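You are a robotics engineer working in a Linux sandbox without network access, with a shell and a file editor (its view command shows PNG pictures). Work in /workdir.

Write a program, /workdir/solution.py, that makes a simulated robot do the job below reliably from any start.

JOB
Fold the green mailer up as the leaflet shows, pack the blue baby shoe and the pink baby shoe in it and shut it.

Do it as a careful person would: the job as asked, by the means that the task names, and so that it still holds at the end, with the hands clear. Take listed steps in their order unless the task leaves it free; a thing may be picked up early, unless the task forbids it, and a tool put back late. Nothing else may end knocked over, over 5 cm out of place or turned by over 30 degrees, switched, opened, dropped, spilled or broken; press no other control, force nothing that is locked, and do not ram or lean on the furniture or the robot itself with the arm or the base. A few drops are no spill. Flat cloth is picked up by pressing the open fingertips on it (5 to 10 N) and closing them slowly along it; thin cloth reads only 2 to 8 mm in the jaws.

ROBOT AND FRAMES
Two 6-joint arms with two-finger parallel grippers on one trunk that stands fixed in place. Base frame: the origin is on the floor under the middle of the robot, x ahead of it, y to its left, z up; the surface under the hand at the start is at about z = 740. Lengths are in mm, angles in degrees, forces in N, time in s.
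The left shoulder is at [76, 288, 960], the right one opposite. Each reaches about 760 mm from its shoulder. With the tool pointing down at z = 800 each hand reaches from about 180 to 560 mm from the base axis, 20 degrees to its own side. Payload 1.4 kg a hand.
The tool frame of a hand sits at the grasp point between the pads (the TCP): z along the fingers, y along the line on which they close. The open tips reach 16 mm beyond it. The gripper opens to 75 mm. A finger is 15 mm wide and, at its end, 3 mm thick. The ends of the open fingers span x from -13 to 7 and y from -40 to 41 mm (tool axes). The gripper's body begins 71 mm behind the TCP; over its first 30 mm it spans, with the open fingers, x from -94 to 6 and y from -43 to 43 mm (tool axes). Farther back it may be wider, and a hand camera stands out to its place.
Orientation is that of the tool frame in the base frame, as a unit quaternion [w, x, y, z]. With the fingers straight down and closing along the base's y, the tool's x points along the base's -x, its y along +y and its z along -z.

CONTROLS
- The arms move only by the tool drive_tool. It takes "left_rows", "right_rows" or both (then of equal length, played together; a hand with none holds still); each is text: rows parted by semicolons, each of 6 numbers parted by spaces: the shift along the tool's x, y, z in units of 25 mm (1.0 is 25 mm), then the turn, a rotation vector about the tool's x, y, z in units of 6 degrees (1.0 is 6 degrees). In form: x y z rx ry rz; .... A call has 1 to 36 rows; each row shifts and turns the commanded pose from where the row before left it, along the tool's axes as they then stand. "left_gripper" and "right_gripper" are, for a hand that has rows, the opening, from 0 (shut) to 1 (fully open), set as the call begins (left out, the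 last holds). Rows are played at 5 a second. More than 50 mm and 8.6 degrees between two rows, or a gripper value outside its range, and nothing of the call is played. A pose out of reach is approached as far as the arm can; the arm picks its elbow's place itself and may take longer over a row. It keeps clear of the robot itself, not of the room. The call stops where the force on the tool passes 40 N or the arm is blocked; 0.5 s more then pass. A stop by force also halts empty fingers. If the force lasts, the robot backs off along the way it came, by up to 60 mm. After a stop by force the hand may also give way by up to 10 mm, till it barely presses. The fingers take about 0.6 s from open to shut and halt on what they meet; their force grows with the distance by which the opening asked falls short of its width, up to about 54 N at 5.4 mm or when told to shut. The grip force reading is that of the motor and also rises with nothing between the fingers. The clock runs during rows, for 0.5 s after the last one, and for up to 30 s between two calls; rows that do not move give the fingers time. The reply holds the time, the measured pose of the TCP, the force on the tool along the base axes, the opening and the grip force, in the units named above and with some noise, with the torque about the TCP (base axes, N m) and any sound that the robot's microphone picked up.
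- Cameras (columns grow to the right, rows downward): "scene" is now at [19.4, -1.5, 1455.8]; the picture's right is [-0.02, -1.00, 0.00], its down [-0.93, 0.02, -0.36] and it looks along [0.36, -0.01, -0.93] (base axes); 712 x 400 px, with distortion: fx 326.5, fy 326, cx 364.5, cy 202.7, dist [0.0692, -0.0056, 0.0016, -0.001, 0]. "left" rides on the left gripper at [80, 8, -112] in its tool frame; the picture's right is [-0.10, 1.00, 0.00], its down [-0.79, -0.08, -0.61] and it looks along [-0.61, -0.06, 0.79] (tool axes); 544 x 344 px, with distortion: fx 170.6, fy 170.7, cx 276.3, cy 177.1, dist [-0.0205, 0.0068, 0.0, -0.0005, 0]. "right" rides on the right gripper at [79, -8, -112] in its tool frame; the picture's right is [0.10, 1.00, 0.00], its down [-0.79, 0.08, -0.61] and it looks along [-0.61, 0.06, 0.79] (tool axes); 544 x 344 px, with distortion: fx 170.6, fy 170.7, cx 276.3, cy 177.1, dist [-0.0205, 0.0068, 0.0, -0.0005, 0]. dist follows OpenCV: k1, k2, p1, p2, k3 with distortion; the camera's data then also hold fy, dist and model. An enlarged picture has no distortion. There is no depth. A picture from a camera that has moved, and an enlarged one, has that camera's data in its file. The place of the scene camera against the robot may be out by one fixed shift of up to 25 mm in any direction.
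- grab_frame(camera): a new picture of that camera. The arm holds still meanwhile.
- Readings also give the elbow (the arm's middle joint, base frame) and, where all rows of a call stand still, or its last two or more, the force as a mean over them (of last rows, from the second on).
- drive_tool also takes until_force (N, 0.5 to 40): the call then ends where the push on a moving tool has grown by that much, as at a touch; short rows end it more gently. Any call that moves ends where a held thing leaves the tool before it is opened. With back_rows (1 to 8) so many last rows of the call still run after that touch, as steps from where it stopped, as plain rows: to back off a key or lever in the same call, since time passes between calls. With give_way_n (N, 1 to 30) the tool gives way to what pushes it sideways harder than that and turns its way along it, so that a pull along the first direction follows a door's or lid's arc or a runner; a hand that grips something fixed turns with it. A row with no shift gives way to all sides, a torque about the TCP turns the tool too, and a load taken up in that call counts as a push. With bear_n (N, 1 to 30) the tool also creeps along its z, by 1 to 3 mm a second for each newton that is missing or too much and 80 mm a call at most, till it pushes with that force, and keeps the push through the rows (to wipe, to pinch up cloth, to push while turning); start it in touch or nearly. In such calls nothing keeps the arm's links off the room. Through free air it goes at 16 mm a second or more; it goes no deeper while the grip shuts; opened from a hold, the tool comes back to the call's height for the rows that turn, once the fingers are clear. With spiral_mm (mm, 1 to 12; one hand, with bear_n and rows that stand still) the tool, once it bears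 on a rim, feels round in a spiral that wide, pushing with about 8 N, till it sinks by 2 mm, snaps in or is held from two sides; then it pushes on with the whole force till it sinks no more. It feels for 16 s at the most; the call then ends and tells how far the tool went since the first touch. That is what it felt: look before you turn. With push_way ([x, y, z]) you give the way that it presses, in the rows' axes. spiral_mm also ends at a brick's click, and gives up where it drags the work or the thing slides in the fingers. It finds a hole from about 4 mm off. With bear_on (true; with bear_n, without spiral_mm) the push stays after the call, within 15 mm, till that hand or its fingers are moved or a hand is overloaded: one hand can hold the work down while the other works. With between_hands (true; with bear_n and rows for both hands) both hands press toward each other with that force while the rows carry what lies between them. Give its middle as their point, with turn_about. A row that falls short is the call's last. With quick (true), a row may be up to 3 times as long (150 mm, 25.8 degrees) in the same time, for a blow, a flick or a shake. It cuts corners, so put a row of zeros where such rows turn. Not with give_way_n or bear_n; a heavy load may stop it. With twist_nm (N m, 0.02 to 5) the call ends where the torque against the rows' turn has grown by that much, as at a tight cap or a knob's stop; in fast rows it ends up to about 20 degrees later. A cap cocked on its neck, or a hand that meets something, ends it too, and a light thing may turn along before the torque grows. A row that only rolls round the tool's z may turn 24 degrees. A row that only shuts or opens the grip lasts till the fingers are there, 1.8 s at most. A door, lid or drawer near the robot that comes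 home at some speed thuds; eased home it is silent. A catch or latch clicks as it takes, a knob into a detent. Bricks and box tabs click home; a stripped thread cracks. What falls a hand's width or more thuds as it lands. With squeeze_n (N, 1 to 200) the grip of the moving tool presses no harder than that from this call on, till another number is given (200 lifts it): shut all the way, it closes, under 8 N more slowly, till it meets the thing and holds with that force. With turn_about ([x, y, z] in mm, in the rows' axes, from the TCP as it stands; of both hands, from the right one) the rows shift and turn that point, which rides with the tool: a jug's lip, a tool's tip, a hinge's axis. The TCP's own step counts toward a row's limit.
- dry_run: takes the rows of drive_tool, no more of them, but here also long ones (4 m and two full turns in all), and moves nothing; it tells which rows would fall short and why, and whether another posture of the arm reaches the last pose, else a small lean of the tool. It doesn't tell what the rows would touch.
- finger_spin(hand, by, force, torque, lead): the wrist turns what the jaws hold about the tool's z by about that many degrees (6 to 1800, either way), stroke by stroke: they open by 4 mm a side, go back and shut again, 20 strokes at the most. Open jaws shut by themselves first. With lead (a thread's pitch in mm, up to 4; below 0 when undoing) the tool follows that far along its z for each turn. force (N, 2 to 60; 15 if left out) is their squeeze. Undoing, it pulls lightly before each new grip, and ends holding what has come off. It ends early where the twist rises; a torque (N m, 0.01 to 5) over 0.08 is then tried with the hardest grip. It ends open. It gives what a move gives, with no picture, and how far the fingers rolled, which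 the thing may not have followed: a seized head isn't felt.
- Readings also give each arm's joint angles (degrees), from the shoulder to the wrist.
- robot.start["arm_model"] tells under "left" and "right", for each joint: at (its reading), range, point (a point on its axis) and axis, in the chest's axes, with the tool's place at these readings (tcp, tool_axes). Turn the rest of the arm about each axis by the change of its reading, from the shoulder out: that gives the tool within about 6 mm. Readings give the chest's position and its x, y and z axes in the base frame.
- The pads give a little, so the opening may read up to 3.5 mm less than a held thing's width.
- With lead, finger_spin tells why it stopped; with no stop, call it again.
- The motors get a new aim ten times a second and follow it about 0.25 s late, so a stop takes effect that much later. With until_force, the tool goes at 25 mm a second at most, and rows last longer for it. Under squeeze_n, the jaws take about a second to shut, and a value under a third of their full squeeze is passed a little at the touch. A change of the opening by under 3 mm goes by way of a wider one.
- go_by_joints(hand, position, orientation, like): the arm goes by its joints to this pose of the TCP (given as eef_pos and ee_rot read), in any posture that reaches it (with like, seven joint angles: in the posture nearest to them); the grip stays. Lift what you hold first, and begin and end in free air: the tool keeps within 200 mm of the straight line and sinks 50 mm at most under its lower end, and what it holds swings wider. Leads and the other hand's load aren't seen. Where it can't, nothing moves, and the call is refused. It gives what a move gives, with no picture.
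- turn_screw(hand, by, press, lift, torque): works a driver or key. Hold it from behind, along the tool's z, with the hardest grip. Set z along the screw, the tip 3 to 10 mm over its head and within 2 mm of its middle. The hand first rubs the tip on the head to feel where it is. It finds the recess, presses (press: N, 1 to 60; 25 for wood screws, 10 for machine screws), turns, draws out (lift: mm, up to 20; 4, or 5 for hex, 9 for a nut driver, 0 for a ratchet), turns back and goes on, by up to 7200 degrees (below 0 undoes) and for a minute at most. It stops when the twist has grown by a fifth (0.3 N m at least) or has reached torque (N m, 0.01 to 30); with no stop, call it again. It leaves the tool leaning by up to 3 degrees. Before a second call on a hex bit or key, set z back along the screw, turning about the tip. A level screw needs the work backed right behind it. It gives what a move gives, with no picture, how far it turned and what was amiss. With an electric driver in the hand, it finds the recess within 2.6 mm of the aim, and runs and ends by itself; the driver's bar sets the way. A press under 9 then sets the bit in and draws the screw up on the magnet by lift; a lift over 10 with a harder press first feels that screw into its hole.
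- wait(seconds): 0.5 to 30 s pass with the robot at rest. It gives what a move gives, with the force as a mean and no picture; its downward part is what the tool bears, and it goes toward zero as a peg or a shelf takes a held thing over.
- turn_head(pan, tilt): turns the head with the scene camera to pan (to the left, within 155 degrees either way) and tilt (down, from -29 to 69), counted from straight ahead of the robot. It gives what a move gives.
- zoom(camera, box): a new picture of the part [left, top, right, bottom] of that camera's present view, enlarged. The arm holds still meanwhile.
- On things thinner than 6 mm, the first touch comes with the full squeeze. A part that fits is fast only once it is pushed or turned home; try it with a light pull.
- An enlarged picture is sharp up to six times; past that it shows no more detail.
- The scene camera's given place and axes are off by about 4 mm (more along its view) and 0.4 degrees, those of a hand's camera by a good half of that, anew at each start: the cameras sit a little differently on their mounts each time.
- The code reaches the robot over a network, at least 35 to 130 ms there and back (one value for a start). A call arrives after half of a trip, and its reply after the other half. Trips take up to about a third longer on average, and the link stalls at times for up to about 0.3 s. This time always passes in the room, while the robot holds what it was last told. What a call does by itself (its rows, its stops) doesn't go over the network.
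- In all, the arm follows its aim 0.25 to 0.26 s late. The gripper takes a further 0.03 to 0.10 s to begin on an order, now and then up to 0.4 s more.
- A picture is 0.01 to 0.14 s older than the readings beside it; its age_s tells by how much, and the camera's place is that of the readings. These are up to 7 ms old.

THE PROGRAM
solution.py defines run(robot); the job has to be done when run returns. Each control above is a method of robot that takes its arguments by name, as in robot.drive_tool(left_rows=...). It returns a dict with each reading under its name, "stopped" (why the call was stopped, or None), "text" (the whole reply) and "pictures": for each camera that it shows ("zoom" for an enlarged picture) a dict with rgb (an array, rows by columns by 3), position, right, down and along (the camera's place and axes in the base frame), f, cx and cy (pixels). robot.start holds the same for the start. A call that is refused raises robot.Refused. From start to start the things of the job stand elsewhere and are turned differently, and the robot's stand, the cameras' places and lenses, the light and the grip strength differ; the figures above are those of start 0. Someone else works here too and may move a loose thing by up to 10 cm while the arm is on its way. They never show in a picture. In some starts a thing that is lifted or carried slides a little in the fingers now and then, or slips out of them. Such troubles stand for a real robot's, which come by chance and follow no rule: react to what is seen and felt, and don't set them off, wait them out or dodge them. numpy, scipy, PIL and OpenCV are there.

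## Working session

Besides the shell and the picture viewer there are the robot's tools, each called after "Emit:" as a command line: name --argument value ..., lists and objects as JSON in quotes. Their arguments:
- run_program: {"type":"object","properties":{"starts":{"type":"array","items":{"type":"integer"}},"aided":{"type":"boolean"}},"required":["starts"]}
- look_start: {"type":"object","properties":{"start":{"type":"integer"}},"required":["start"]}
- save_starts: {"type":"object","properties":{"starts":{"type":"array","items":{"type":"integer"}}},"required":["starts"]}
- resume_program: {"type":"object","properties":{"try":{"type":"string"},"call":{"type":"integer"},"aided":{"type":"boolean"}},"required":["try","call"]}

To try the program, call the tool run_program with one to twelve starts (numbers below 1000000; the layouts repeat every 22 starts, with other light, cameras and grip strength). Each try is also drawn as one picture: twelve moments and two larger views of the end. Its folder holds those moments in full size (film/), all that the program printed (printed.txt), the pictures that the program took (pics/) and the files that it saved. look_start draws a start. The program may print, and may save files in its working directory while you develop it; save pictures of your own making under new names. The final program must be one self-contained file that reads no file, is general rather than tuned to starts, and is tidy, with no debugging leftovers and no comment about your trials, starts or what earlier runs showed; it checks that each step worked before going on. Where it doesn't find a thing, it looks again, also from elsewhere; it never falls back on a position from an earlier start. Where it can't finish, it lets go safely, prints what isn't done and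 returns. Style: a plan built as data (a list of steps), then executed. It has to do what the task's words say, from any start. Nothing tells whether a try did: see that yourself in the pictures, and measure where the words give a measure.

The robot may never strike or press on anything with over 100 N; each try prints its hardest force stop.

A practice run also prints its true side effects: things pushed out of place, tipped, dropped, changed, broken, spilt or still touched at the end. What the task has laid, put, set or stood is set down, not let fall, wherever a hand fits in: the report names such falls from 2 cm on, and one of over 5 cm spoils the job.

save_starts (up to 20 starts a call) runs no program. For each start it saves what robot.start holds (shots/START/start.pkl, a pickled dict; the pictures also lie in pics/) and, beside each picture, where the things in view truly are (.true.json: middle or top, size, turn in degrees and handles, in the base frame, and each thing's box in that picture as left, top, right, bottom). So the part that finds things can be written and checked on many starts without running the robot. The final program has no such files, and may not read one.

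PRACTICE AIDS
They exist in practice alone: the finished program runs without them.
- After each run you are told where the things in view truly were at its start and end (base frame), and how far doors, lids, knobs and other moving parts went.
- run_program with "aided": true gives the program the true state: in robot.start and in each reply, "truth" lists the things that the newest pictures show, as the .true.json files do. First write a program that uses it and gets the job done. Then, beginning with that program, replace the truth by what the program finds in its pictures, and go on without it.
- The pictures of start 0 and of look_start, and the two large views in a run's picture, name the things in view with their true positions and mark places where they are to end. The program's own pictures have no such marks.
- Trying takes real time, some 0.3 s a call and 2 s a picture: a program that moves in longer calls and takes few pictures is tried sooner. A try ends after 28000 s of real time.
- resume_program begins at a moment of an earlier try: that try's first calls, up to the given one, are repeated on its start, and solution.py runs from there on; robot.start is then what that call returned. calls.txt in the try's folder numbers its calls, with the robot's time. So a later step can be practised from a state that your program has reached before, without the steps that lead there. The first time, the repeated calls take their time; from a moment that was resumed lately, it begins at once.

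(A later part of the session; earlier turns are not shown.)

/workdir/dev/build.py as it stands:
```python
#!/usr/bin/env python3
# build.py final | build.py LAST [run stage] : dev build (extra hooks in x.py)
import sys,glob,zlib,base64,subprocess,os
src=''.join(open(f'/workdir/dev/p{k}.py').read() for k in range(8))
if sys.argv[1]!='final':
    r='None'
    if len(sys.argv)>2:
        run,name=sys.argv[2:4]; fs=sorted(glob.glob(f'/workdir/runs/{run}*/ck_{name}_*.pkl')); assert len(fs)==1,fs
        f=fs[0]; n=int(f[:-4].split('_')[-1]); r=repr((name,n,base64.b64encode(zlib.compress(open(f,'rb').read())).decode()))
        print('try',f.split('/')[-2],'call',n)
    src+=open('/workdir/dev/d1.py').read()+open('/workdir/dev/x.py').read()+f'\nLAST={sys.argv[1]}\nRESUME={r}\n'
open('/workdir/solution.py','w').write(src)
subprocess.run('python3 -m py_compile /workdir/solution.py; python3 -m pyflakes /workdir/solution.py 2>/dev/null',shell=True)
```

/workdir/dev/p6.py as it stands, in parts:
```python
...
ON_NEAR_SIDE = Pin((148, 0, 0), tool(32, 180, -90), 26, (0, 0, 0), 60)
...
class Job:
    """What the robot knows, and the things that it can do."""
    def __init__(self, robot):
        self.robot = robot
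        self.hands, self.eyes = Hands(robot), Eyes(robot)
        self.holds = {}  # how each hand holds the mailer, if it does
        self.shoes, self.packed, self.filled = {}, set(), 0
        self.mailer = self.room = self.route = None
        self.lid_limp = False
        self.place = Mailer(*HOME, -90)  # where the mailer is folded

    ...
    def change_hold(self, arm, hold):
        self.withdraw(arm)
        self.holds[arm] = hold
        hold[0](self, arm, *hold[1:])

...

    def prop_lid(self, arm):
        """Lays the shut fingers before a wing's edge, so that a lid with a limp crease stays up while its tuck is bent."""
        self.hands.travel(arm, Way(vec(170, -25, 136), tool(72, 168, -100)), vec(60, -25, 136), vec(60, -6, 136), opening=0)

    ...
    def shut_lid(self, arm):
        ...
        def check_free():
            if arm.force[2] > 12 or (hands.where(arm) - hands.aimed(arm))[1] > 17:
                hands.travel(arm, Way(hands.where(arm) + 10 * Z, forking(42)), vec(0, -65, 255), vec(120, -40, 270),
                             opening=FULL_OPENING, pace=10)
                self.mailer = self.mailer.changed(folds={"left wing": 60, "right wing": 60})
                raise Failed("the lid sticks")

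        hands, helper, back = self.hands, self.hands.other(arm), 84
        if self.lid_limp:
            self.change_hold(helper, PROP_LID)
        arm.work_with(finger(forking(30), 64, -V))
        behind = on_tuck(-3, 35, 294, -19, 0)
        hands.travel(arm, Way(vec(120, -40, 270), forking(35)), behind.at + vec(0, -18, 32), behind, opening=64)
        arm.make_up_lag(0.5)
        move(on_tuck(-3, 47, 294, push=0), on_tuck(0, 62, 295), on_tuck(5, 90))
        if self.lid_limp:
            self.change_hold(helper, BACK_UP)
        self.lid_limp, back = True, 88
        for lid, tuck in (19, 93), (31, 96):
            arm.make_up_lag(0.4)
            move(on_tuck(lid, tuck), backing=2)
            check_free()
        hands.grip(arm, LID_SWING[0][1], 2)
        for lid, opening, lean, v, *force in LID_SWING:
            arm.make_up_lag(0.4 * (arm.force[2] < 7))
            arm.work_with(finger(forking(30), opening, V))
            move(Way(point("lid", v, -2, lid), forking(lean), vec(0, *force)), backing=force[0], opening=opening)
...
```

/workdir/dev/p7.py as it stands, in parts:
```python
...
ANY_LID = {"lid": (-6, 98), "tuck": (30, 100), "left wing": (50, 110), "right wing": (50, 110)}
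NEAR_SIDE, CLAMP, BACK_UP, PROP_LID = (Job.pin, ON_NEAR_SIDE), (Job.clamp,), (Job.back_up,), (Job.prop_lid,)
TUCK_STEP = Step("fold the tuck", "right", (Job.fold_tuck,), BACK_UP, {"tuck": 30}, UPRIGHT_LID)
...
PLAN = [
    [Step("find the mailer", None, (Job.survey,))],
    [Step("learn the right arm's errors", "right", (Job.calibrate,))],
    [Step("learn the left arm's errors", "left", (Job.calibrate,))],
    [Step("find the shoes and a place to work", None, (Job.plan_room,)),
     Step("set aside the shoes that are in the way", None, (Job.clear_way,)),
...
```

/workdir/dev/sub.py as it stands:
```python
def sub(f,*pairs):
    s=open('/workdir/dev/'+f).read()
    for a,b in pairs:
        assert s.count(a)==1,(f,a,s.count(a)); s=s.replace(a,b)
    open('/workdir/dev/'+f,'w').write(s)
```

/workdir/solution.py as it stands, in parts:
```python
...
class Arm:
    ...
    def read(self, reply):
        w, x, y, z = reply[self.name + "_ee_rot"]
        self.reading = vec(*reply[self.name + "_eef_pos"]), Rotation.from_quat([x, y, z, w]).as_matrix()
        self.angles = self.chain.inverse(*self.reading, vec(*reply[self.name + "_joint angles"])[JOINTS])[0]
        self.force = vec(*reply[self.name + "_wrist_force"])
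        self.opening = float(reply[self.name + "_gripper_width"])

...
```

Emit:
run_program --starts '[132,135,142,139,111,114]' --aided true

```text
start 132: the program ran to its end; ended at 1325 s after 696 calls; force stops 0; side effects: none; picture: runs/098_start132/film.png
truly, at the start (base frame, mm): green mailer middle [287.0, -49.0, 741.0], turned -98.0 degrees; blue baby shoe middle [279.0, 275.0, 768.0], turned -154.0 degrees; green mailer inside top [291.0, -50.0, 743.0], turned -98.0 degrees; pink baby shoe middle [393.0, -482.0, 768.0], turned -59.0 degrees; yellow duster middle [305.0, -650.0, 757.0]; green mailer right inner wall middle [258.0, -251.0, 741.0], turned to 0.0 degrees (shut 90.0, open 0.0); green mailer right wall top middle [263.0, -212.0, 741.0], turned to 0.0 degrees (shut 90.0, open 0.0); green mailer left inner wall middle [316.0, 153.0, 741.0], turned to 0.0 degrees (shut 90.0, open 0.0); green mailer right outer wall middle [269.0, -173.0, 741.0], turned to 0.0 degrees (shut 90.0, open 0.0); green mailer left wall top middle [310.0, 114.0, 741.0], turned to 0.0 degrees (shut 90.0, open 0.0); green mailer right front ear middle [173.0, -148.0, 741.0], turned to -0.0 degrees (shut 90.0, open 0.0); green mailer right back ear middle [369.0, -176.0, 741.0], turned to 0.0 degrees (shut 90.0, open 0.0); green mailer left outer wall middle [305.0, 75.0, 741.0], turned to 0.0 degrees (shut 90.0, open 0.0)
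truly, at the end (base frame, mm): green mailer middle [414.0, 30.0, 741.0], turned -89.0 degrees; blue baby shoe middle [443.0, 35.0, 771.0], turned -92.0 degrees; green mailer inside top [418.0, 30.0, 743.0], turned -89.0 degrees; yellow duster middle [305.0, -650.0, 757.0]; leaflet middle [654.0, -379.0, 873.0], turned -107.0 degrees; green mailer left wall top middle [413.0, 116.0, 815.0], turned to 77.4 degrees (shut 90.0, open 0.0); green mailer left front ear middle [377.0, 115.0, 778.0], turned to 89.6 degrees (shut 90.0, open 0.0); green mailer left outer wall middle [413.0, 119.0, 778.0], turned to 89.7 degrees (shut 90.0, open 0.0); green mailer left inner wall middle [413.0, 112.0, 780.0], turned to 101.9 degrees (shut 90.0, open 0.0); green mailer left lid wing middle [417.0, 108.0, 785.0], turned to 89.5 degrees (shut 90.0, open 0.0); green mailer left back ear middle [449.0, 116.0, 777.0], turned to 89.6 degrees (shut 90.0, open 0.0); green mailer right wall top middle [415.0, -55.0, 815.0], turned to 74.8 degrees (shut 90.0, open 0.0); green mailer right front ear middle [379.0, -55.0, 778.0], turned to 89.6 degrees (shut 90.0, open 0.0); green mailer right outer wall middle [416.0, -58.0, 778.0], turned to 89.8 degrees (shut 90.0, open 0.0)
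truly, parts that move: green mailer right inner wall turns from 90 (shut) to 0 (open) degrees: 0 at the start, 0 to 137 on the way, 104.5 at the end; green mailer right wall top turns from 90 (shut) to 0 (open) degrees: 0 at the start, -0.1 to 80.2 on the way, 74.8 at the end; green mailer left inner wall turns from 90 (shut) to 0 (open) degrees: 0 at the start, 0 to 135.7 on the way, 101.9 at the end; green mailer right outer wall turns from 90 (shut) to 0 (open) degrees: 0 at the start, -0.1 to 90.4 on the way, 89.8 at the end; green mailer left wall top turns from 90 (shut) to 0 (open) degrees: 0 at the start, -0.2 to 80.6 on the way, 77.4 at the end; green mailer right front ear turns from 90 (shut) to 0 (open) degrees: -0 at the start, -25.6 to 156.5 on the way, 89.6 at the end; green mailer right back ear turns from 90 (shut) to 0 (open) degrees: 0 at the start, -15.8 to 148.5 on the way, 89.6 at the end; green mailer left outer wall turns from 90 (shut) to 0 (open) degrees: 0 at the start, -0.1 to 90.4 on the way, 89.7 at the end
Trouble in the step 'lift the edge of the front flap': it measures front 2 degrees.
Trouble in the step 'lift the edge of the front flap': it measures front 6 degrees.

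start 135: the program ran to its end; ended at 1292 s after 691 calls; force stops 0; side effects: none; picture: runs/098_start135/film.png
truly, at the start (base frame, mm): green mailer middle [488.0, -71.0, 741.0], turned 53.0 degrees; blue baby shoe middle [442.0, 264.0, 768.0], turned -112.0 degrees; green mailer inside top [484.0, -68.0, 743.0], turned 53.0 degrees; pink baby shoe middle [348.0, -352.0, 768.0], turned -164.0 degrees; green mailer lid middle [328.0, 49.0, 741.0], turned to -0.0 degrees (shut 90.0, open 0.0); green mailer tuck flap middle [252.0, 106.0, 741.0], turned to -0.0 degrees (shut 90.0, open 0.0); green mailer right lid wing middle [390.0, 133.0, 741.0], turned to 0.0 degrees (shut 90.0, open 0.0); green mailer back wall middle [407.0, -10.0, 741.0], turned to -0.0 degrees (shut 90.0, open 0.0); green mailer left lid wing middle [265.0, -35.0, 741.0], turned to 0.0 degrees (shut 90.0, open 0.0); green mailer right back ear middle [476.0, 80.0, 741.0], turned to 0.0 degrees (shut 90.0, open 0.0); green mailer left inner wall middle [365.0, -234.0, 741.0], turned to 0.0 degrees (shut 90.0, open 0.0); green mailer left wall top middle [389.0, -203.0, 741.0], turned to 0.0 degrees (shut 90.0, open 0.0); green mailer left back ear middle [340.0, -102.0, 741.0], turned to 0.0 degrees (shut 90.0, open 0.0); green mailer left outer wall middle [413.0, -171.0, 741.0], turned to 0.0 degrees (shut 90.0, open 0.0); green mailer left front ear middle [499.0, -221.0, 741.0], turned to -0.0 degrees (shut 90.0, open 0.0); green mailer right outer wall middle [562.0, 30.0, 741.0], turned to 0.0 degrees (shut 90.0, open 0.0)
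truly, at the end (base frame, mm): green mailer middle [404.0, 14.0, 741.0], turned -89.0 degrees; blue baby shoe middle [431.0, 14.0, 771.0], turned 88.0 degrees; green mailer inside top [408.0, 14.0, 743.0], turned -89.0 degrees; pink baby shoe middle [380.0, 19.0, 771.0], turned -90.0 degrees; yellow duster middle [405.0, -650.0, 757.0]; green mailer left wall top middle [403.0, 99.0, 815.0], turned to 77.7 degrees (shut 90.0, open 0.0); green mailer left front ear middle [366.0, 99.0, 778.0], turned to 89.6 degrees (shut 90.0, open 0.0); green mailer left outer wall middle [403.0, 103.0, 778.0], turned to 89.7 degrees (shut 90.0, open 0.0); green mailer left inner wall middle [403.0, 96.0, 780.0], turned to 101.6 degrees (shut 90.0, open 0.0); green mailer right wall top middle [405.0, -71.0, 815.0], turned to 76.2 degrees (shut 90.0, open 0.0); green mailer left lid wing middle [408.0, 90.0, 785.0], turned to 92.5 degrees (shut 90.0, open 0.0); green mailer right front ear middle [369.0, -71.0, 778.0], turned to 89.6 degrees (shut 90.0, open 0.0); green mailer left back ear middle [439.0, 100.0, 778.0], turned to 89.6 degrees (shut 90.0, open 0.0); green mailer right outer wall middle [405.0, -74.0, 778.0], turned to 89.7 degrees (shut 90.0, open 0.0); green mailer right inner wall middle [405.0, -67.0, 780.0], turned to 103.0 degrees (shut 90.0, open 0.0); green mailer right lid wing middle [410.0, -60.0, 785.0], turned to 95.2 degrees (shut 90.0, open 0.0)
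truly, parts that move: green mailer lid turns from 90 (shut) to 0 (open) degrees: -0 at the start, -8.1 to 94.4 on the way, 94.4 at the end; green mailer tuck flap turns from 90 (shut) to 0 (open) degrees: -0 at the start, -0 to 114.8 on the way, 85 at the end; green mailer right lid wing turns from 90 (shut) to 0 (open) degrees: 0 at the start, 0 to 159.9 on the way, 95.2 at the end; green mailer back wall turns from 90 (shut) to 0 (open) degrees: -0 at the start, -0.1 to 143.2 on the way, 87.8 at the end; green mailer left lid wing turns from 90 (shut) to 0 (open) degrees: 0 at the start, -9.2 to 155.3 on the way, 92.5 at the end; green mailer right back ear turns from 90 (shut) to 0 (open) degrees: 0 at the start, -14.9 to 149.2 on the way, 89.6 at the end; green mailer left inner wall turns from 90 (shut) to 0 (open) degrees: 0 at the start, 0 to 136 on the way, 101.6 at the end; green mailer left wall top turns from 90 (shut) to 0 (open) degrees: 0 at the start, -0.2 to 80.4 on the way, 77.7 at the end
Trouble in the step 'lift the edge of the front flap': it measures front 5 degrees.

start 142: the program ran to its end; ended at 1272 s after 666 calls; force stops 0; side effects: none; picture: runs/098_start142/film.png
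truly, at the start (base frame, mm): green mailer middle [354.0, 1.0, 741.0], turned -72.0 degrees; blue baby shoe middle [371.0, 321.0, 768.0], turned -153.0 degrees; green mailer inside top [358.0, 2.0, 743.0], turned -72.0 degrees; pink baby shoe middle [318.0, -359.0, 768.0], turned -20.0 degrees; green mailer left outer wall middle [316.0, 120.0, 741.0], turned to 0.0 degrees (shut 90.0, open 0.0); green mailer left wall top middle [304.0, 158.0, 741.0], turned to 0.0 degrees (shut 90.0, open 0.0); green mailer left front ear middle [225.0, 79.0, 741.0], turned to -0.0 degrees (shut 90.0, open 0.0); green mailer left inner wall middle [292.0, 195.0, 741.0], turned to 0.0 degrees (shut 90.0, open 0.0); green mailer right front ear middle [293.0, -138.0, 741.0], turned to -0.0 degrees (shut 90.0, open 0.0); green mailer left back ear middle [414.0, 139.0, 741.0], turned to 0.0 degrees (shut 90.0, open 0.0); green mailer right outer wall middle [391.0, -119.0, 741.0], turned to 0.0 degrees (shut 90.0, open 0.0); green mailer right wall top middle [403.0, -157.0, 741.0], turned to 0.0 degrees (shut 90.0, open 0.0); green mailer front wall middle [258.0, -29.0, 741.0], turned to 0.0 degrees (shut 90.0, open 0.0); green mailer back wall middle [450.0, 31.0, 741.0], turned to -0.0 degrees (shut 90.0, open 0.0); green mailer right inner wall middle [415.0, -194.0, 741.0], turned to 0.0 degrees (shut 90.0, open 0.0); green mailer left lid wing middle [513.0, 160.0, 741.0], turned to 0.0 degrees (shut 90.0, open 0.0)
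truly, at the end (base frame, mm): green mailer middle [410.0, 14.0, 741.0], turned -88.0 degrees; blue baby shoe middle [435.0, 14.0, 771.0], turned 95.0 degrees; green mailer inside top [414.0, 15.0, 743.0], turned -88.0 degrees; pink baby shoe middle [383.0, 16.0, 771.0], turned 90.0 degrees; yellow duster middle [355.0, -550.0, 757.0]; green mailer left wall top middle [406.0, 100.0, 815.0], turned to 77.3 degrees (shut 90.0, open 0.0); green mailer left front ear middle [367.0, 98.0, 780.0], turned to 89.5 degrees (shut 90.0, open 0.0); green mailer right wall top middle [413.0, -71.0, 815.0], turned to 76.5 degrees (shut 90.0, open 0.0); green mailer right front ear middle [374.0, -72.0, 780.0], turned to 89.6 degrees (shut 90.0, open 0.0); green mailer left outer wall middle [406.0, 103.0, 778.0], turned to 89.7 degrees (shut 90.0, open 0.0); green mailer left inner wall middle [406.0, 96.0, 780.0], turned to 102.0 degrees (shut 90.0, open 0.0); green mailer right outer wall middle [413.0, -74.0, 778.0], turned to 89.7 degrees (shut 90.0, open 0.0); green mailer left lid wing middle [416.0, 90.0, 784.0], turned to 93.1 degrees (shut 90.0, open 0.0); green mailer right inner wall middle [413.0, -67.0, 780.0], turned to 102.8 degrees (shut 90.0, open 0.0); green mailer left back ear middle [445.0, 101.0, 779.0], turned to 89.5 degrees (shut 90.0, open 0.0)
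truly, parts that move: green mailer left outer wall turns from 90 (shut) to 0 (open) degrees: 0 at the start, -0.3 to 90.6 on the way, 89.7 at the end; green mailer left wall top turns from 90 (shut) to 0 (open) degrees: 0 at the start, -0.1 to 80.6 on the way, 77.3 at the end; green mailer left front ear turns from 90 (shut) to 0 (open) degrees: -0 at the start, -23 to 155.4 on the way, 89.5 at the end; green mailer left inner wall turns from 90 (shut) to 0 (open) degrees: 0 at the start, 0 to 137.1 on the way, 102 at the end; green mailer right front ear turns from 90 (shut) to 0 (open) degrees: -0 at the start, -23 to 157 on the way, 89.6 at the end; green mailer left back ear turns from 90 (shut) to 0 (open) degrees: 0 at the start, -16.1 to 147.5 on the way, 89.5 at the end; green mailer right outer wall turns from 90 (shut) to 0 (open) degrees: 0 at the start, -0.1 to 91 on the way, 89.7 at the end; green mailer right wall top turns from 90 (shut) to 0 (open) degrees: 0 at the start, -0.2 to 80 on the way, 76.5 at the end
Trouble in the step 'lift the edge of the front flap': it measures front 5 degrees.

start 139: the program ran to its end; ended at 1260 s after 660 calls; force stops 0; side effects: none; picture: runs/098_start139/film.png
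truly, at the start (base frame, mm): green mailer middle [407.0, 171.0, 741.0], turned -70.0 degrees; blue baby shoe middle [366.0, 456.0, 768.0], turned 163.0 degrees; green mailer inside top [411.0, 172.0, 743.0], turned -70.0 degrees; pink baby shoe middle [502.0, -261.0, 768.0], turned -174.0 degrees; green mailer left wall top middle [351.0, 326.0, 741.0], turned to 0.0 degrees (shut 90.0, open 0.0); green mailer left outer wall middle [364.0, 289.0, 741.0], turned to 0.0 degrees (shut 90.0, open 0.0); green mailer left inner wall middle [338.0, 363.0, 741.0], turned to 0.0 degrees (shut 90.0, open 0.0); green mailer left front ear middle [275.0, 244.0, 741.0], turned to -0.0 degrees (shut 90.0, open 0.0); green mailer left back ear middle [462.0, 312.0, 741.0], turned to 0.0 degrees (shut 90.0, open 0.0); yellow duster middle [405.0, -550.0, 757.0]; green mailer front wall middle [313.0, 137.0, 741.0], turned to 0.0 degrees (shut 90.0, open 0.0); green mailer back wall middle [502.0, 205.0, 741.0], turned to -0.0 degrees (shut 90.0, open 0.0); green mailer left lid wing middle [559.0, 337.0, 741.0], turned to 0.0 degrees (shut 90.0, open 0.0); green mailer lid middle [595.0, 239.0, 741.0], turned to -0.0 degrees (shut 90.0, open 0.0); green mailer right outer wall middle [450.0, 53.0, 741.0], turned to 0.0 degrees (shut 90.0, open 0.0); green mailer right front ear middle [353.0, 30.0, 741.0], turned to -0.0 degrees (shut 90.0, open 0.0)
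truly, at the end (base frame, mm): green mailer middle [409.0, 16.0, 741.0], turned -89.0 degrees; blue baby shoe middle [434.0, 14.0, 771.0], turned 93.0 degrees; green mailer inside top [413.0, 16.0, 743.0], turned -89.0 degrees; pink baby shoe middle [386.0, 18.0, 771.0], turned -91.0 degrees; yellow duster middle [405.0, -550.0, 757.0]; green mailer left wall top middle [407.0, 101.0, 815.0], turned to 77.3 degrees (shut 90.0, open 0.0); green mailer left front ear middle [371.0, 101.0, 778.0], turned to 89.6 degrees (shut 90.0, open 0.0); green mailer left outer wall middle [407.0, 105.0, 778.0], turned to 89.7 degrees (shut 90.0, open 0.0); green mailer left inner wall middle [407.0, 98.0, 780.0], turned to 102.0 degrees (shut 90.0, open 0.0); green mailer left lid wing middle [412.0, 92.0, 785.0], turned to 92.7 degrees (shut 90.0, open 0.0); green mailer left back ear middle [444.0, 102.0, 778.0], turned to 89.6 degrees (shut 90.0, open 0.0); green mailer right wall top middle [410.0, -69.0, 815.0], turned to 76.6 degrees (shut 90.0, open 0.0); green mailer right front ear middle [373.0, -69.0, 778.0], turned to 89.6 degrees (shut 90.0, open 0.0)
truly, parts that move: green mailer left wall top turns from 90 (shut) to 0 (open) degrees: 0 at the start, -0.2 to 80.4 on the way, 77.3 at the end; green mailer left outer wall turns from 90 (shut) to 0 (open) degrees: 0 at the start, -0.1 to 90.4 on the way, 89.7 at the end; green mailer left inner wall turns from 90 (shut) to 0 (open) degrees: 0 at the start, 0 to 136.9 on the way, 102 at the end; green mailer left front ear turns from 90 (shut) to 0 (open) degrees: -0 at the start, -22.3 to 156.4 on the way, 89.6 at the end; green mailer left back ear turns from 90 (shut) to 0 (open) degrees: 0 at the start, -16.8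 to 146.1 on the way, 89.6 at the end; green mailer front wall turns from 90 (shut) to 0 (open) degrees: 0 at the start, 0 to 146.1 on the way, 87.3 at the end; green mailer back wall turns from 90 (shut) to 0 (open) degrees: -0 at the start, -0.1 to 143.7 on the way, 88.2 at the end; green mailer left lid wing turns from 90 (shut) to 0 (open) degrees: 0 at the start, -9.5 to 155.6 on the way, 92.7 at the end
Trouble in the step 'lift the edge of the front flap': it measures front 8 degrees.

start 111: the program ran to its end; ended at 1350 s after 721 calls; force stops 0; side effects: none; picture: runs/098_start111/film.png
truly, at the start (base frame, mm): green mailer middle [433.0, 162.0, 741.0], turned -117.0 degrees; blue baby shoe middle [354.0, 403.0, 768.0], turned -23.0 degrees; green mailer inside top [437.0, 160.0, 743.0], turned -117.0 degrees; pink baby shoe middle [440.0, -321.0, 768.0], turned -150.0 degrees; yellow duster middle [405.0, -500.0, 757.0]; green mailer front wall middle [344.0, 207.0, 741.0], turned to 0.0 degrees (shut 90.0, open 0.0); green mailer right front ear middle [293.0, 105.0, 741.0], turned to -0.0 degrees (shut 90.0, open 0.0); green mailer right outer wall middle [377.0, 50.0, 741.0], turned to 0.0 degrees (shut 90.0, open 0.0); green mailer left front ear middle [396.0, 308.0, 741.0], turned to -0.0 degrees (shut 90.0, open 0.0); green mailer right wall top middle [359.0, 15.0, 741.0], turned to 0.0 degrees (shut 90.0, open 0.0); green mailer right inner wall middle [341.0, -20.0, 741.0], turned to 0.0 degrees (shut 90.0, open 0.0); green mailer left outer wall middle [489.0, 273.0, 741.0], turned to 0.0 degrees (shut 90.0, open 0.0); green mailer right back ear middle [470.0, 15.0, 741.0], turned to 0.0 degrees (shut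 90.0, open 0.0); green mailer back wall middle [523.0, 116.0, 741.0], turned to -0.0 degrees (shut 90.0, open 0.0); green mailer left wall top middle [507.0, 309.0, 741.0], turned to 0.0 degrees (shut 90.0, open 0.0); green mailer left back ear middle [573.0, 219.0, 741.0], turned to 0.0 degrees (shut 90.0, open 0.0)
truly, at the end (base frame, mm): green mailer middle [389.0, -68.0, 741.0], turned -135.0 degrees; blue baby shoe middle [408.0, -88.0, 771.0], turned -134.0 degrees; green mailer inside top [392.0, -71.0, 743.0], turned -135.0 degrees; pink baby shoe middle [378.0, -46.0, 771.0], turned -138.0 degrees; yellow duster middle [405.0, -500.0, 757.0]; green mailer right wall top middle [328.0, -128.0, 815.0], turned to 75.8 degrees (shut 90.0, open 0.0); green mailer right lid wing middle [332.0, -120.0, 826.0], turned to 90.1 degrees (shut 90.0, open 0.0); green mailer right back ear middle [353.0, -153.0, 777.0], turned to 89.6 degrees (shut 90.0, open 0.0); green mailer right outer wall middle [326.0, -131.0, 778.0], turned to 89.8 degrees (shut 90.0, open 0.0); green mailer right inner wall middle [331.0, -126.0, 780.0], turned to 103.5 degrees (shut 90.0, open 0.0); green mailer right front ear middle [303.0, -103.0, 777.0], turned to 89.6 degrees (shut 90.0, open 0.0); green mailer lid middle [398.0, -77.0, 849.0], turned to 56.8 degrees (shut 90.0, open 0.0); green mailer back wall middle [434.0, -114.0, 778.0], turned to 89.7 degrees (shut 90.0, open 0.0); green mailer tuck flap middle [338.0, -17.0, 882.0], turned to 34.8 degrees (shut 90.0, open 0.0)
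truly, parts that move: green mailer front wall turns from 90 (shut) to 0 (open) degrees: 0 at the start, 0 to 148.2 on the way, 88.6 at the end; green mailer right front ear turns from 90 (shut) to 0 (open) degrees: -0 at the start, -27.8 to 156.8 on the way, 89.6 at the end; green mailer right outer wall turns from 90 (shut) to 0 (open) degrees: 0 at the start, -0.1 to 90.4 on the way, 89.8 at the end; green mailer left front ear turns from 90 (shut) to 0 (open) degrees: -0 at the start, -27.8 to 159.5 on the way, 89.6 at the end; green mailer right wall top turns from 90 (shut) to 0 (open) degrees: 0 at the start, -0.1 to 80.2 on the way, 75.8 at the end; green mailer right inner wall turns from 90 (shut) to 0 (open) degrees: 0 at the start, 0 to 137.1 on the way, 103.5 at the end; green mailer left outer wall turns from 90 (shut) to 0 (open) degrees: 0 at the start, -0.1 to 90.4 on the way, 89.8 at the end; green mailer right back ear turns from 90 (shut) to 0 (open) degrees: 0 at the start, -17.8 to 147.1 on the way, 89.6 at the end
Trouble in the step 'lift the edge of the front flap': it measures front 4 degrees.
Trouble in the step 'shut the lid with its tuck inside': it measures lid 57 degrees.
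Trouble in the step 'shut the lid with its tuck inside': it measures lid 69 degrees.
gave up at 20

start 114: the program ran to its end; ended at 1428 s after 768 calls; force stops 0; side effects: none; picture: runs/098_start114/film.png
truly, at the start (base frame, mm): green mailer middle [342.0, -60.0, 741.0], turned -54.0 degrees; blue baby shoe middle [546.0, 338.0, 768.0], turned 73.0 degrees; green mailer inside top [346.0, -57.0, 743.0], turned -54.0 degrees; pink baby shoe middle [312.0, -332.0, 768.0], turned -64.0 degrees; green mailer right front ear middle [329.0, -210.0, 741.0], turned to -0.0 degrees (shut 90.0, open 0.0); green mailer right wall top middle [440.0, -193.0, 741.0], turned to 0.0 degrees (shut 90.0, open 0.0); green mailer right outer wall middle [416.0, -161.0, 741.0], turned to -0.0 degrees (shut 90.0, open 0.0); green mailer right inner wall middle [463.0, -225.0, 741.0], turned to 0.0 degrees (shut 90.0, open 0.0); green mailer front wall middle [261.0, -119.0, 741.0], turned to 0.0 degrees (shut 90.0, open 0.0); green mailer right back ear middle [490.0, -93.0, 741.0], turned to 0.0 degrees (shut 90.0, open 0.0); green mailer back wall middle [424.0, 0.0, 741.0], turned to -0.0 degrees (shut 90.0, open 0.0); green mailer left front ear middle [195.0, -26.0, 741.0], turned to -0.0 degrees (shut 90.0, open 0.0); green mailer left outer wall middle [269.0, 41.0, 741.0], turned to 0.0 degrees (shut 90.0, open 0.0); green mailer right lid wing middle [566.0, -26.0, 741.0], turned to 0.0 degrees (shut 90.0, open 0.0); leaflet middle [639.0, -423.0, 873.0], turned -83.0 degrees; yellow duster middle [355.0, -550.0, 757.0]
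truly, at the end (base frame, mm): green mailer middle [388.0, 7.0, 741.0], turned -139.0 degrees; blue baby shoe middle [406.0, -18.0, 771.0], turned 43.0 degrees; green mailer inside top [391.0, 4.0, 743.0], turned -139.0 degrees; pink baby shoe middle [377.0, 31.0, 771.0], turned 40.0 degrees; yellow duster middle [355.0, -550.0, 757.0]; leaflet middle [639.0, -423.0, 873.0], turned -83.0 degrees; green mailer tuck flap middle [342.0, 61.0, 890.0], turned to 21.8 degrees (shut 90.0, open 0.0); green mailer right back ear middle [347.0, -75.0, 778.0], turned to 89.6 degrees (shut 90.0, open 0.0); green mailer right wall top middle [323.0, -48.0, 815.0], turned to 75.3 degrees (shut 90.0, open 0.0); green mailer right lid wing middle [330.0, -41.0, 826.0], turned to 93.1 degrees (shut 90.0, open 0.0); green mailer right outer wall middle [321.0, -50.0, 778.0], turned to 89.8 degrees (shut 90.0, open 0.0); green mailer right inner wall middle [326.0, -46.0, 780.0], turned to 103.9 degrees (shut 90.0, open 0.0); green mailer front wall middle [345.0, 58.0, 778.0], turned to 86.7 degrees (shut 90.0, open 0.0)
truly, parts that move: green mailer right front ear turns from 90 (shut) to 0 (open) degrees: -0 at the start, -20.8 to 155.9 on the way, 89.6 at the end; green mailer right wall top turns from 90 (shut) to 0 (open) degrees: 0 at the start, -0.3 to 80.5 on the way, 75.3 at the end; green mailer right outer wall turns from 90 (shut) to 0 (open) degrees: -0 at the start, -0.1 to 90.4 on the way, 89.8 at the end; green mailer right inner wall turns from 90 (shut) to 0 (open) degrees: 0 at the start, 0 to 137.9 on the way, 103.9 at the end; green mailer front wall turns from 90 (shut) to 0 (open) degrees: 0 at the start, 0 to 145.5 on the way, 86.7 at the end; green mailer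 right back ear turns from 90 (shut) to 0 (open) degrees: 0 at the start, -18.5 to 147.3 on the way, 89.6 at the end; green mailer back wall turns from 90 (shut) to 0 (open) degrees: -0 at the start, -0 to 144.4 on the way, 88.2 at the end; green mailer left front ear turns from 90 (shut) to 0 (open) degrees: -0 at the start, -20.8 to 156 on the way, 89.6 at the end
Trouble in the step 'lift the edge of the front flap': it measures front 5 degrees.
Trouble in the step 'shut the lid with its tuck inside': it measures lid 53 degrees.
Trouble in the step 'shut the lid with its tuck inside': it measures lid 61 degrees.
gave up at 20
```

```bash
cd /workdir/dev; for s in 132 135 142 139 111 114; do echo $s $(grep -h "peek lift\|lift the back\|fold the back wall up\|lid aside" ../runs/098_start$s/log.txt | sed -E 's/\[[0-9]+ [0-9]+s\]//; s/d\([^)]*\)//' | tr -s ' ' | tr '\n' ';' | cut -c1-330); done; ./ll.py 098_start111:17:26; ls -l --time-style=full-iso ../runs/098_*/film.png | awk '{print $7,$9}';  ls -l --time-style=full-iso ../runs/097_*/film.png | awk '{printf "%s ",substr($7,1,5)}'
```

```text
132 peek lift 392,13,-91 ; peek lift 392,13,-91 Lwin=15/21; peek lift 392,13,-91 bac=-1/88 lid=0/7 Lwin=15/34; peek lift 392,13,-91 bac=-1/33 lid=0/0 Lwin=15/18;lift the back wall 392,13,-91 bac=31/33 Lwin=5/18;fold the back wall up 392,13,-90 bac=84/83 RBear=-4/-4 LBear=-4/0 Lwin=18/18; lid aside 89;
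135 peek lift 386,7,-91 ; peek lift 386,7,-91 Lwin=15/21; peek lift 386,7,-91 bac=0/88 lid=0/7 Lwin=15/31; peek lift 386,7,-91 bac=0/33 lid=0/0 Lwin=15/18;lift the back wall 387,8,-91 bac=32/33 Lwin=2/18;fold the back wall up 387,9,-91 bac=84/83 Lwin=18/18; lid aside 89;
142 peek lift 404,2,-91 ; peek lift 404,2,-91 Lwin=15/22; peek lift 404,2,-91 bac=0/89 lid=0/7 Lwin=15/30; peek lift 404,2,-91 bac=0/34 lid=0/0 Lwin=15/18;lift the back wall 404,3,-91 bac=33/34 Lwin=5/18;fold the back wall up 404,3,-90 bac=83/83 RBear=-4/-4 Lwin=18/18; lid aside 90;
139 peek lift 398,20,-90 ; peek lift 398,20,-90 Lwin=16/22; peek lift 398,20,-90 bac=0/89 lid=0/6 Lwin=16/33; peek lift 398,20,-90 bac=0/33 lid=0/0 Lwin=16/18;lift the back wall 399,21,-90 bac=33/33 Lwin=5/18;fold the back wall up 398,21,-90 bac=84/83 RBear=-5/-5 LBear=-5/-5 Lwin=18/18; lid aside 89;
111 peek lift 405,3,-92 ; peek lift 405,3,-92 Lwin=14/22; peek lift 405,3,-92 bac=0/90 lid=0/6 Lwin=14/28; peek lift 405,3,-92 bac=0/34 lid=0/0 Lwin=14/17;lift the back wall 406,4,-92 bac=33/34 Lwin=5/17;fold the back wall up 405,4,-92 bac=84/84 RBear=-7/-6 LBear=-7/0 Lwin=17/17; lid aside 57; lid aside -15; lid aside 69;
114 peek lift 393,72,-91 ; peek lift 393,72,-91 Lwin=14/22; peek lift 393,72,-91 bac=0/91 lid=0/6 Lwin=14/28; peek lift 393,72,-91 bac=0/34 lid=0/0 Lwin=14/17;lift the back wall 394,73,-91 bac=34/34 Lwin=25/17;fold the back wall up 394,73,-91 bac=83/84 lid=3/0 RBear=-4/-7 LBear=-5/0 Lwin=19/17; lid aside 53; lid aside -10; lid asid
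== 098_start111
663 b89 L-4 T41 w93/91 dx0 tip(37,250) aim(-21,125) e(1,0) Fz0 d-1 off-119
665 b89 L-4 T41 w93/91 dx0 tip(37,250) aim(75,236) e(-2,-0) Fz1 d34 off21
667 b89 L15 T77 w100/91 dx9 tip(-31,192) aim(22,193) e(2,-3) Fz5 d21 off-2
671 b89 L21 T68 w86/90 dx-14 tip(-43,191) aim(22,193) e(-2,-6) Fz2 d-10 off-2
674 b89 L23 T61 w86/90 dx-20 tip(-47,196) aim(22,193) e(-2,-6) Fz1 d-20 off2
676 b89 L30 T57 w87/90 dx-24 tip(-61,186) aim(-10,176) e(8,4) Fz-0 d-16 off-0
678 b89 L41 T61 w88/90 dx-25 tip(-79,155) aim(-29,156) e(6,4) Fz1 d-15 off-11
681 b89 L54 T62 w88/90 dx-23 tip(-93,120) aim(9,150) e(-0,-2) Fz2 d-59 off-26
683 b89 L58 T62 w89/90 dx-22 tip(-96,109) aim(6,138) e(1,3) Fz2 d-59 off-32
00:00:00.000000000 ../runs/098_start111/film.png
00:00:00.000000000 ../runs/098_start114/film.png
00:00:00.000000000 ../runs/098_start132/film.png
00:00:00.000000000 ../runs/098_start135/film.png
00:00:00.000000000 ../runs/098_start139/film.png
00:00:00.000000000 ../runs/098_start142/film.png
00:00 00:00 00:00 00:00 00:00 00:00 00:00 00:00 00:00 00:00 00:00 00:00 
```

```bash
cd /workdir/dev; python3 - <<'E'
import re
from sub import sub
s=open('p6.py').read(); a=s.index('    def prop_lid'); b=s.index('    # ---',a)
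open('p6.py','w').write(s[:a]+s[b:])
sub('p6.py',
("        self.lid_limp = False\n",""),
("        if self.lid_limp:\n            self.change_hold(helper, PROP_LID)\n",""),
("        if self.lid_limp:\n            self.change_hold(helper, BACK_UP)\n",""),
("        self.lid_limp, back = True, 88\n","        back = 88\n"))
sub('p7.py',("NEAR_SIDE, CLAMP, BACK_UP, PROP_LID = (Job.pin, ON_NEAR_SIDE), (Job.clamp,), (Job.back_up,), (Job.prop_lid,)","NEAR_SIDE, CLAMP, BACK_UP = (Job.pin, ON_NEAR_SIDE), (Job.clamp,), (Job.back_up,)"))
E
./build.py final; diff final_097.py ../solution.py; awk 'length>130{print FILENAME": "FNR": "$0}' ../solution.py; sed -n 1,25p ../solution.py; grep -n "#" ../solution.py | grep -iv "\-\-\-\-" | grep -i "start [0-9]\|trial\|run [0-9]\|tried\|debug\|todo"; cp ../solution.py final_099.py
```

```text
1065c1065
<          for slot in (((5, 110, 13), (22, 38, 12)), ((-23, 110, 5), (-23, 38, -3)))]
---
>          for slot in (((5, 120, 13), (22, 38, 12)), ((-23, 120, 6), (-23, 38, -3)))]
1083d1082
<         self.lid_limp = False
1204,1207d1202
<     def prop_lid(self, arm):
<         """Lays the shut fingers before a wing's edge, so that a lid with a limp crease stays up while its tuck is bent."""
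<         self.hands.travel(arm, Way(vec(170, -25, 136), tool(72, 168, -100)), vec(60, -25, 136), vec(60, -6, 136), opening=0)
< 
1342c1337
<         """Slips one finger under the wing and swings the lid and the back wall up."""
---
>         """Slips one finger under the wing, close to its crease lest that give way, and swings the lid and back wall up."""
1344c1339
<             return Way(vec(114 - min(0.3 * angle, 6), 63.7, 0) + 146 * ray(V, angle), turn(-axes[:, 2], angle / 2) @ axes)
---
>             return Way(vec(91, 63.7, 0) + 146 * ray(V, angle), turn(-axes[:, 2], angle / 2) @ axes)
1351c1346
<         hands.move(arm, vec(152, 210, floor), vec(132, 210, floor), vec(114, 210, floor + 3), pace=8, rest=1)
---
>         hands.move(arm, *[vec(u, 210, floor + rise) for u, rise in ((152, 0), (132, 0), (114, 3), (93, 4))], pace=8, rest=1)
1365c1360
<             at = vec(ramp((80, 110), (100, 55)), 63.7, 0) + ramp((110, 140), (146, 73)) * ray(V, angle) + 7 * ray(V, angle - 90)
---
>             at = vec(ramp((88, 110), (88, 55)), 63.7, 0) + ramp((110, 140), (146, 73)) * ray(V, angle) + 7 * ray(V, angle - 90)
1620c1615
<         hands.move(arm, *[Way(vec(u, -25, above.at[2]), above.axes) for u in (240, 100)], above, pace=15, rest=1)
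---
>         hands.move(arm, *[Way(vec(u, -25, 140), above.axes) for u in (240, 100, 35)], above, pace=15, rest=1)
1706,1707d1700
<         if self.lid_limp:
<             self.change_hold(helper, PROP_LID)
1713,1715c1706
<         if self.lid_limp:
<             self.change_hold(helper, BACK_UP)
<         self.lid_limp, back = True, 88
---
>         back = 88
1759c1750
< NEAR_SIDE, CLAMP, BACK_UP, PROP_LID = (Job.pin, ON_NEAR_SIDE), (Job.clamp,), (Job.back_up,), (Job.prop_lid,)
---
> NEAR_SIDE, CLAMP, BACK_UP = (Job.pin, ON_NEAR_SIDE), (Job.clamp,), (Job.back_up,)
1828a1820
>     [Step("see that the lid lies flush", "right", (Job.withdraw,), None, {"lid": 85}, ANY_LID, enough=1)],
../solution.py: 1759:     return [Step(f"lift the edge of the {crease} flap", hand, (Job.pry, flap), (Job.pin, pin), {crease: least}, {crease: (0, 50)})]
"""Folds the green mailer, packs both baby shoes in it and shuts it."""
import re
from collections import namedtuple
from contextlib import suppress
from copy import copy
from functools import cached_property
from itertools import product

import cv2
import numpy as np
from scipy import ndimage
from scipy.optimize import least_squares, minimize
from scipy.spatial.distance import cdist
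from scipy.spatial.transform import Rotation

TABLE_Z = 740.0
U, V, Z = np.eye(3)


class Failed(Exception):
    """A step did not reach its goal."""


class FellShort(Failed):
    """A step went as planned, but left a crease short of its angle."""
grep: warning: stray \ before -
grep: warning: stray \ before -
grep: warning: stray \ before -
```

```bash
cd /workdir/dev; python3 - <<'E'
from sub import sub
sub('p7.py',("(Job.pin, pin), {crease: least}, {crease: (0, 50)})]","(Job.pin, pin),\n                 {crease: least}, {crease: (0, 50)})]"))
E
./build.py final; cp ../solution.py final_099.py; cd ..; python3 -c "import solution as S; print(len(S.PLAN), S.PLAN[-1])" | cut -c1-200
```

```text
22 [Step(name='see that the lid lies flush', hand='right', work=(<function Job.withdraw at 0x7f55448c4360>,), hold=None, least={'lid': 85}, watch={'lid': (-6, 98), 'tuck': (30, 100), 'left wing': (50,
```

Emit:
run_program --starts '[144,145,146,147,148,149,150,151,152,153,154,155]'

```text
start 144: the program ran to its end; ended at 1084 s after 582 calls; force stops 0; side effects: none; picture: runs/099_start144/film.png
truly, at the start (base frame, mm): green mailer middle [386.0, -37.0, 741.0], turned -80.0 degrees; blue baby shoe middle [400.0, 349.0, 768.0], turned -22.0 degrees; green mailer inside top [390.0, -37.0, 743.0], turned -80.0 degrees; pink baby shoe middle [468.0, -381.0, 768.0], turned -26.0 degrees; green mailer left wall top middle [356.0, 125.0, 741.0], turned to 0.0 degrees (shut 90.0, open 0.0); green mailer left inner wall middle [349.0, 163.0, 741.0], turned to 0.0 degrees (shut 90.0, open 0.0); green mailer right front ear middle [309.0, -167.0, 741.0], turned to -0.0 degrees (shut 90.0, open 0.0); green mailer left outer wall middle [363.0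, 86.0, 741.0], turned to -0.0 degrees (shut 90.0, open 0.0); green mailer left front ear middle [268.0, 57.0, 741.0], turned to -0.0 degrees (shut 90.0, open 0.0); green mailer front wall middle [288.0, -55.0, 741.0], turned to 0.0 degrees (shut 90.0, open 0.0); green mailer right outer wall middle [409.0, -160.0, 741.0], turned to 0.0 degrees (shut 90.0, open 0.0); green mailer right wall top middle [416.0, -199.0, 741.0], turned to 0.0 degrees (shut 90.0, open 0.0); green mailer left back ear middle [463.0, 93.0, 741.0], turned to 0.0 degrees (shut 90.0, open 0.0); green mailer right inner wall middle [423.0, -238.0, 741.0], turned to 0.0 degrees (shut 90.0, open 0.0); green mailer right back ear middle [504.0, -131.0, 741.0], turned to 0.0 degrees (shut 90.0, open 0.0); green mailer back wall middle [485.0, -19.0, 741.0], turned to -0.0 degrees (shut 90.0, open 0.0)
truly, at the end (base frame, mm): green mailer middle [341.0, -55.0, 741.0], turned -75.0 degrees; blue baby shoe middle [449.0, 207.0, 757.0], turned -106.0 degrees; green mailer inside top [345.0, -54.0, 743.0], turned -75.0 degrees; pink baby shoe middle [468.0, -381.0, 768.0], turned -26.0 degrees; yellow duster middle [405.0, -600.0, 757.0]; green mailer right wall top middle [363.0, -138.0, 815.0], turned to 76.9 degrees (shut 90.0, open 0.0); green mailer right front ear middle [328.0, -147.0, 778.0], turned to 89.6 degrees (shut 90.0, open 0.0); green mailer right lid wing middle [442.0, -136.0, 877.0], turned to 0.1 degrees (shut 90.0, open 0.0); green mailer right outer wall middle [363.0, -141.0, 778.0], turned to 89.7 degrees (shut 90.0, open 0.0); green mailer right inner wall middle [362.0, -134.0, 780.0], turned to 102.4 degrees (shut 90.0, open 0.0); green mailer right back ear middle [400.0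, -128.0, 779.0], turned to 89.6 degrees (shut 90.0, open 0.0); green mailer left lid wing middle [390.0, 66.0, 877.0], turned to -2.5 degrees (shut 90.0, open 0.0); green mailer front wall middle [278.0, -72.0, 778.0], turned to 88.0 degrees (shut 90.0, open 0.0); green mailer tuck flap middle [424.0, -33.0, 971.0], turned to 0.0 degrees (shut 90.0, open 0.0); green mailer lid middle [415.0, -35.0, 876.0], turned to 0.6 degrees (shut 90.0, open 0.0)
truly, parts that move: green mailer left wall top turns from 90 (shut) to 0 (open) degrees: 0 at the start, -0.2 to 80.2 on the way, 77.5 at the end; green mailer left inner wall turns from 90 (shut) to 0 (open) degrees: 0 at the start, 0 to 137 on the way, 101.8 at the end; green mailer right front ear turns from 90 (shut) to 0 (open) degrees: -0 at the start, -24.7 to 156.1 on the way, 89.6 at the end; green mailer left outer wall turns from 90 (shut) to 0 (open) degrees: -0 at the start, -0.1 to 90.4 on the way, 89.7 at the end; green mailer left front ear turns from 90 (shut) to 0 (open) degrees: -0 at the start, -24.7 to 154.2 on the way, 89.6 at the end; green mailer front wall turns from 90 (shut) to 0 (open) degrees: 0 at the start, 0 to 147 on the way, 88 at the end; green mailer right outer wall turns from 90 (shut) to 0 (open) degrees: 0 at the start, -0.1 to 90.4 on the way, 89.7 at the end; green mailer right wall top turns from 90 (shut) to 0 (open) degrees: 0 at the start, -0.2 to 80.8 on the way, 76.9 at the end
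Trouble in the step 'lift the edge of the front flap': it measures front 5 degrees.
Trouble in the step 'pack the blue shoe': the thing slipped out of the fingers.
Trouble in the step 'pack the blue shoe': the thing slipped out of the fingers.
Trouble in the step 'pack the blue shoe': the thing slipped out of the fingers.
Trouble in the step 'keep the mailer in its place': a move was cut short (left hand out of reach, approached as far as the arm can: row 1 (row 1: the arm would meet the robot's body; short by 5.0 mm and 0.0 degrees)).
Trouble in the step 'keep the mailer in its place': a move was cut short (left hand out of reach, approached as far as the arm can: row 1 (row 1: the arm would meet the robot's body; short by 5.0 mm and 0.0 degrees)).
Not done: pack the blue shoe; pack the pink shoe; fold the left wing; fold the right wing; fold the tuck; shut the lid with its tuck inside; see that the lid lies flush.

start 145: the program ran to its end; ended at 1217 s after 638 calls; force stops 0; side effects: none; picture: runs/099_start145/film.png
truly, at the start (base frame, mm): green mailer middle [426.0, 119.0, 741.0], turned -76.0 degrees; blue baby shoe middle [559.0, 469.0, 768.0], turned -179.0 degrees; green mailer inside top [430.0, 120.0, 743.0], turned -76.0 degrees; pink baby shoe middle [538.0, -248.0, 768.0], turned 1.0 degrees; green mailer left front ear middle [302.0, 206.0, 741.0], turned to -0.0 degrees (shut 90.0, open 0.0); green mailer left wall top middle [386.0, 279.0, 741.0], turned to 0.0 degrees (shut 90.0, open 0.0); green mailer left outer wall middle [396.0, 241.0, 741.0], turned to 0.0 degrees (shut 90.0, open 0.0); green mailer left inner wall middle [377.0, 318.0, 741.0], turned to 0.0 degrees (shut 90.0, open 0.0); yellow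 duster middle [455.0, -500.0, 757.0]; green mailer front wall middle [328.0, 95.0, 741.0], turned to 0.0 degrees (shut 90.0, open 0.0); green mailer left back ear middle [495.0, 254.0, 741.0], turned to 0.0 degrees (shut 90.0, open 0.0); green mailer back wall middle [523.0, 144.0, 741.0], turned to -0.0 degrees (shut 90.0, open 0.0); green mailer right front ear middle [357.0, -15.0, 741.0], turned to -0.0 degrees (shut 90.0, open 0.0); green mailer left lid wing middle [595.0, 269.0, 741.0], turned to 0.0 degrees (shut 90.0, open 0.0); green mailer right outer wall middle [456.0, -2.0, 741.0], turned to 0.0 degrees (shut 90.0, open 0.0); green mailer lid middle [619.0, 167.0, 741.0], turned to -0.0 degrees (shut 90.0, open 0.0)
truly, at the end (base frame, mm): green mailer middle [409.0, 37.0, 741.0], turned -88.0 degrees; blue baby shoe middle [436.0, 37.0, 771.0], turned 95.0 degrees; green mailer inside top [413.0, 37.0, 743.0], turned -88.0 degrees; pink baby shoe middle [384.0, 38.0, 771.0], turned 91.0 degrees; yellow duster middle [455.0, -500.0, 757.0]; green mailer left wall top middle [406.0, 122.0, 815.0], turned to 77.1 degrees (shut 90.0, open 0.0); green mailer left front ear middle [370.0, 121.0, 778.0], turned to 89.6 degrees (shut 90.0, open 0.0); green mailer left outer wall middle [406.0, 126.0, 778.0], turned to 89.7 degrees (shut 90.0, open 0.0); green mailer left inner wall middle [406.0, 119.0, 780.0], turned to 102.2 degrees (shut 90.0, open 0.0); green mailer left lid wing middle [410.0, 114.0, 785.0], turned to 90.4 degrees (shut 90.0, open 0.0); green mailer left back ear middle [442.0, 123.0, 777.0], turned to 89.6 degrees (shut 90.0, open 0.0)
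truly, parts that move: green mailer left front ear turns from 90 (shut) to 0 (open) degrees: -0 at the start, -24.5 to 154.9 on the way, 89.6 at the end; green mailer left wall top turns from 90 (shut) to 0 (open) degrees: 0 at the start, -0.1 to 80.1 on the way, 77.1 at the end; green mailer left outer wall turns from 90 (shut) to 0 (open) degrees: 0 at the start, -0.1 to 90.4 on the way, 89.7 at the end; green mailer left inner wall turns from 90 (shut) to 0 (open) degrees: 0 at the start, -0.2 to 137.5 on the way, 102.2 at the end; green mailer front wall turns from 90 (shut) to 0 (open) degrees: 0 at the start, -0.1 to 146.9 on the way, 87.8 at the end; green mailer left back ear turns from 90 (shut) to 0 (open) degrees: 0 at the start, -15.4 to 145.1 on the way, 89.6 at the end; green mailer back wall turns from 90 (shut) to 0 (open) degrees: -0 at the start, -0.1 to 143.4 on the way, 88.8 at the end; green mailer right front ear turns from 90 (shut) to 0 (open) degrees: -0 at the start, -24.5 to 155.3 on the way, 89.6 at the end
Trouble in the step 'lift the edge of the left inner flap': it measures left inner 2 degrees.

start 146: the program ran to its end; ended at 1266 s after 651 calls; force stops 0; side effects: none; picture: runs/099_start146/film.png
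truly, at the start (base frame, mm): green mailer middle [502.0, -160.0, 741.0], turned 19.0 degrees; blue baby shoe middle [343.0, 278.0, 768.0], turned -44.0 degrees; green mailer inside top [500.0, -156.0, 743.0], turned 19.0 degrees; pink baby shoe middle [305.0, -538.0, 768.0], turned -23.0 degrees; green mailer left inner wall middle [309.0, -227.0, 741.0], turned to 0.0 degrees (shut 90.0, open 0.0); green mailer left front ear middle [427.0, -291.0, 741.0], turned to -0.0 degrees (shut 90.0, open 0.0); green mailer left wall top middle [346.0, -214.0, 741.0], turned to 0.0 degrees (shut 90.0, open 0.0); green mailer left outer wall middle [384.0, -201.0, 741.0], turned to 0.0 degrees (shut 90.0, open 0.0); green mailer front wall middle [534.0, -255.0, 741.0], turned to 0.0 degrees (shut 90.0, open 0.0); green mailer left back ear middle [362.0, -104.0, 741.0], turned to 0.0 degrees (shut 90.0, open 0.0); green mailer back wall middle [469.0, -65.0, 741.0], turned to -0.0 degrees (shut 90.0, open 0.0); green mailer tuck flap middle [405.0, 118.0, 741.0], turned to -0.0 degrees (shut 90.0, open 0.0); green mailer left lid wing middle [337.0, -6.0, 741.0], turned to 0.0 degrees (shut 90.0, open 0.0); green mailer right front ear middle [642.0, -216.0, 741.0], turned to -0.0 degrees (shut 90.0, open 0.0); green mailer right outer wall middle [620.0, -119.0, 741.0], turned to 0.0 degrees (shut 90.0, open 0.0); green mailer lid middle [436.0, 28.0, 741.0], turned to -0.0 degrees (shut 90.0, open 0.0)
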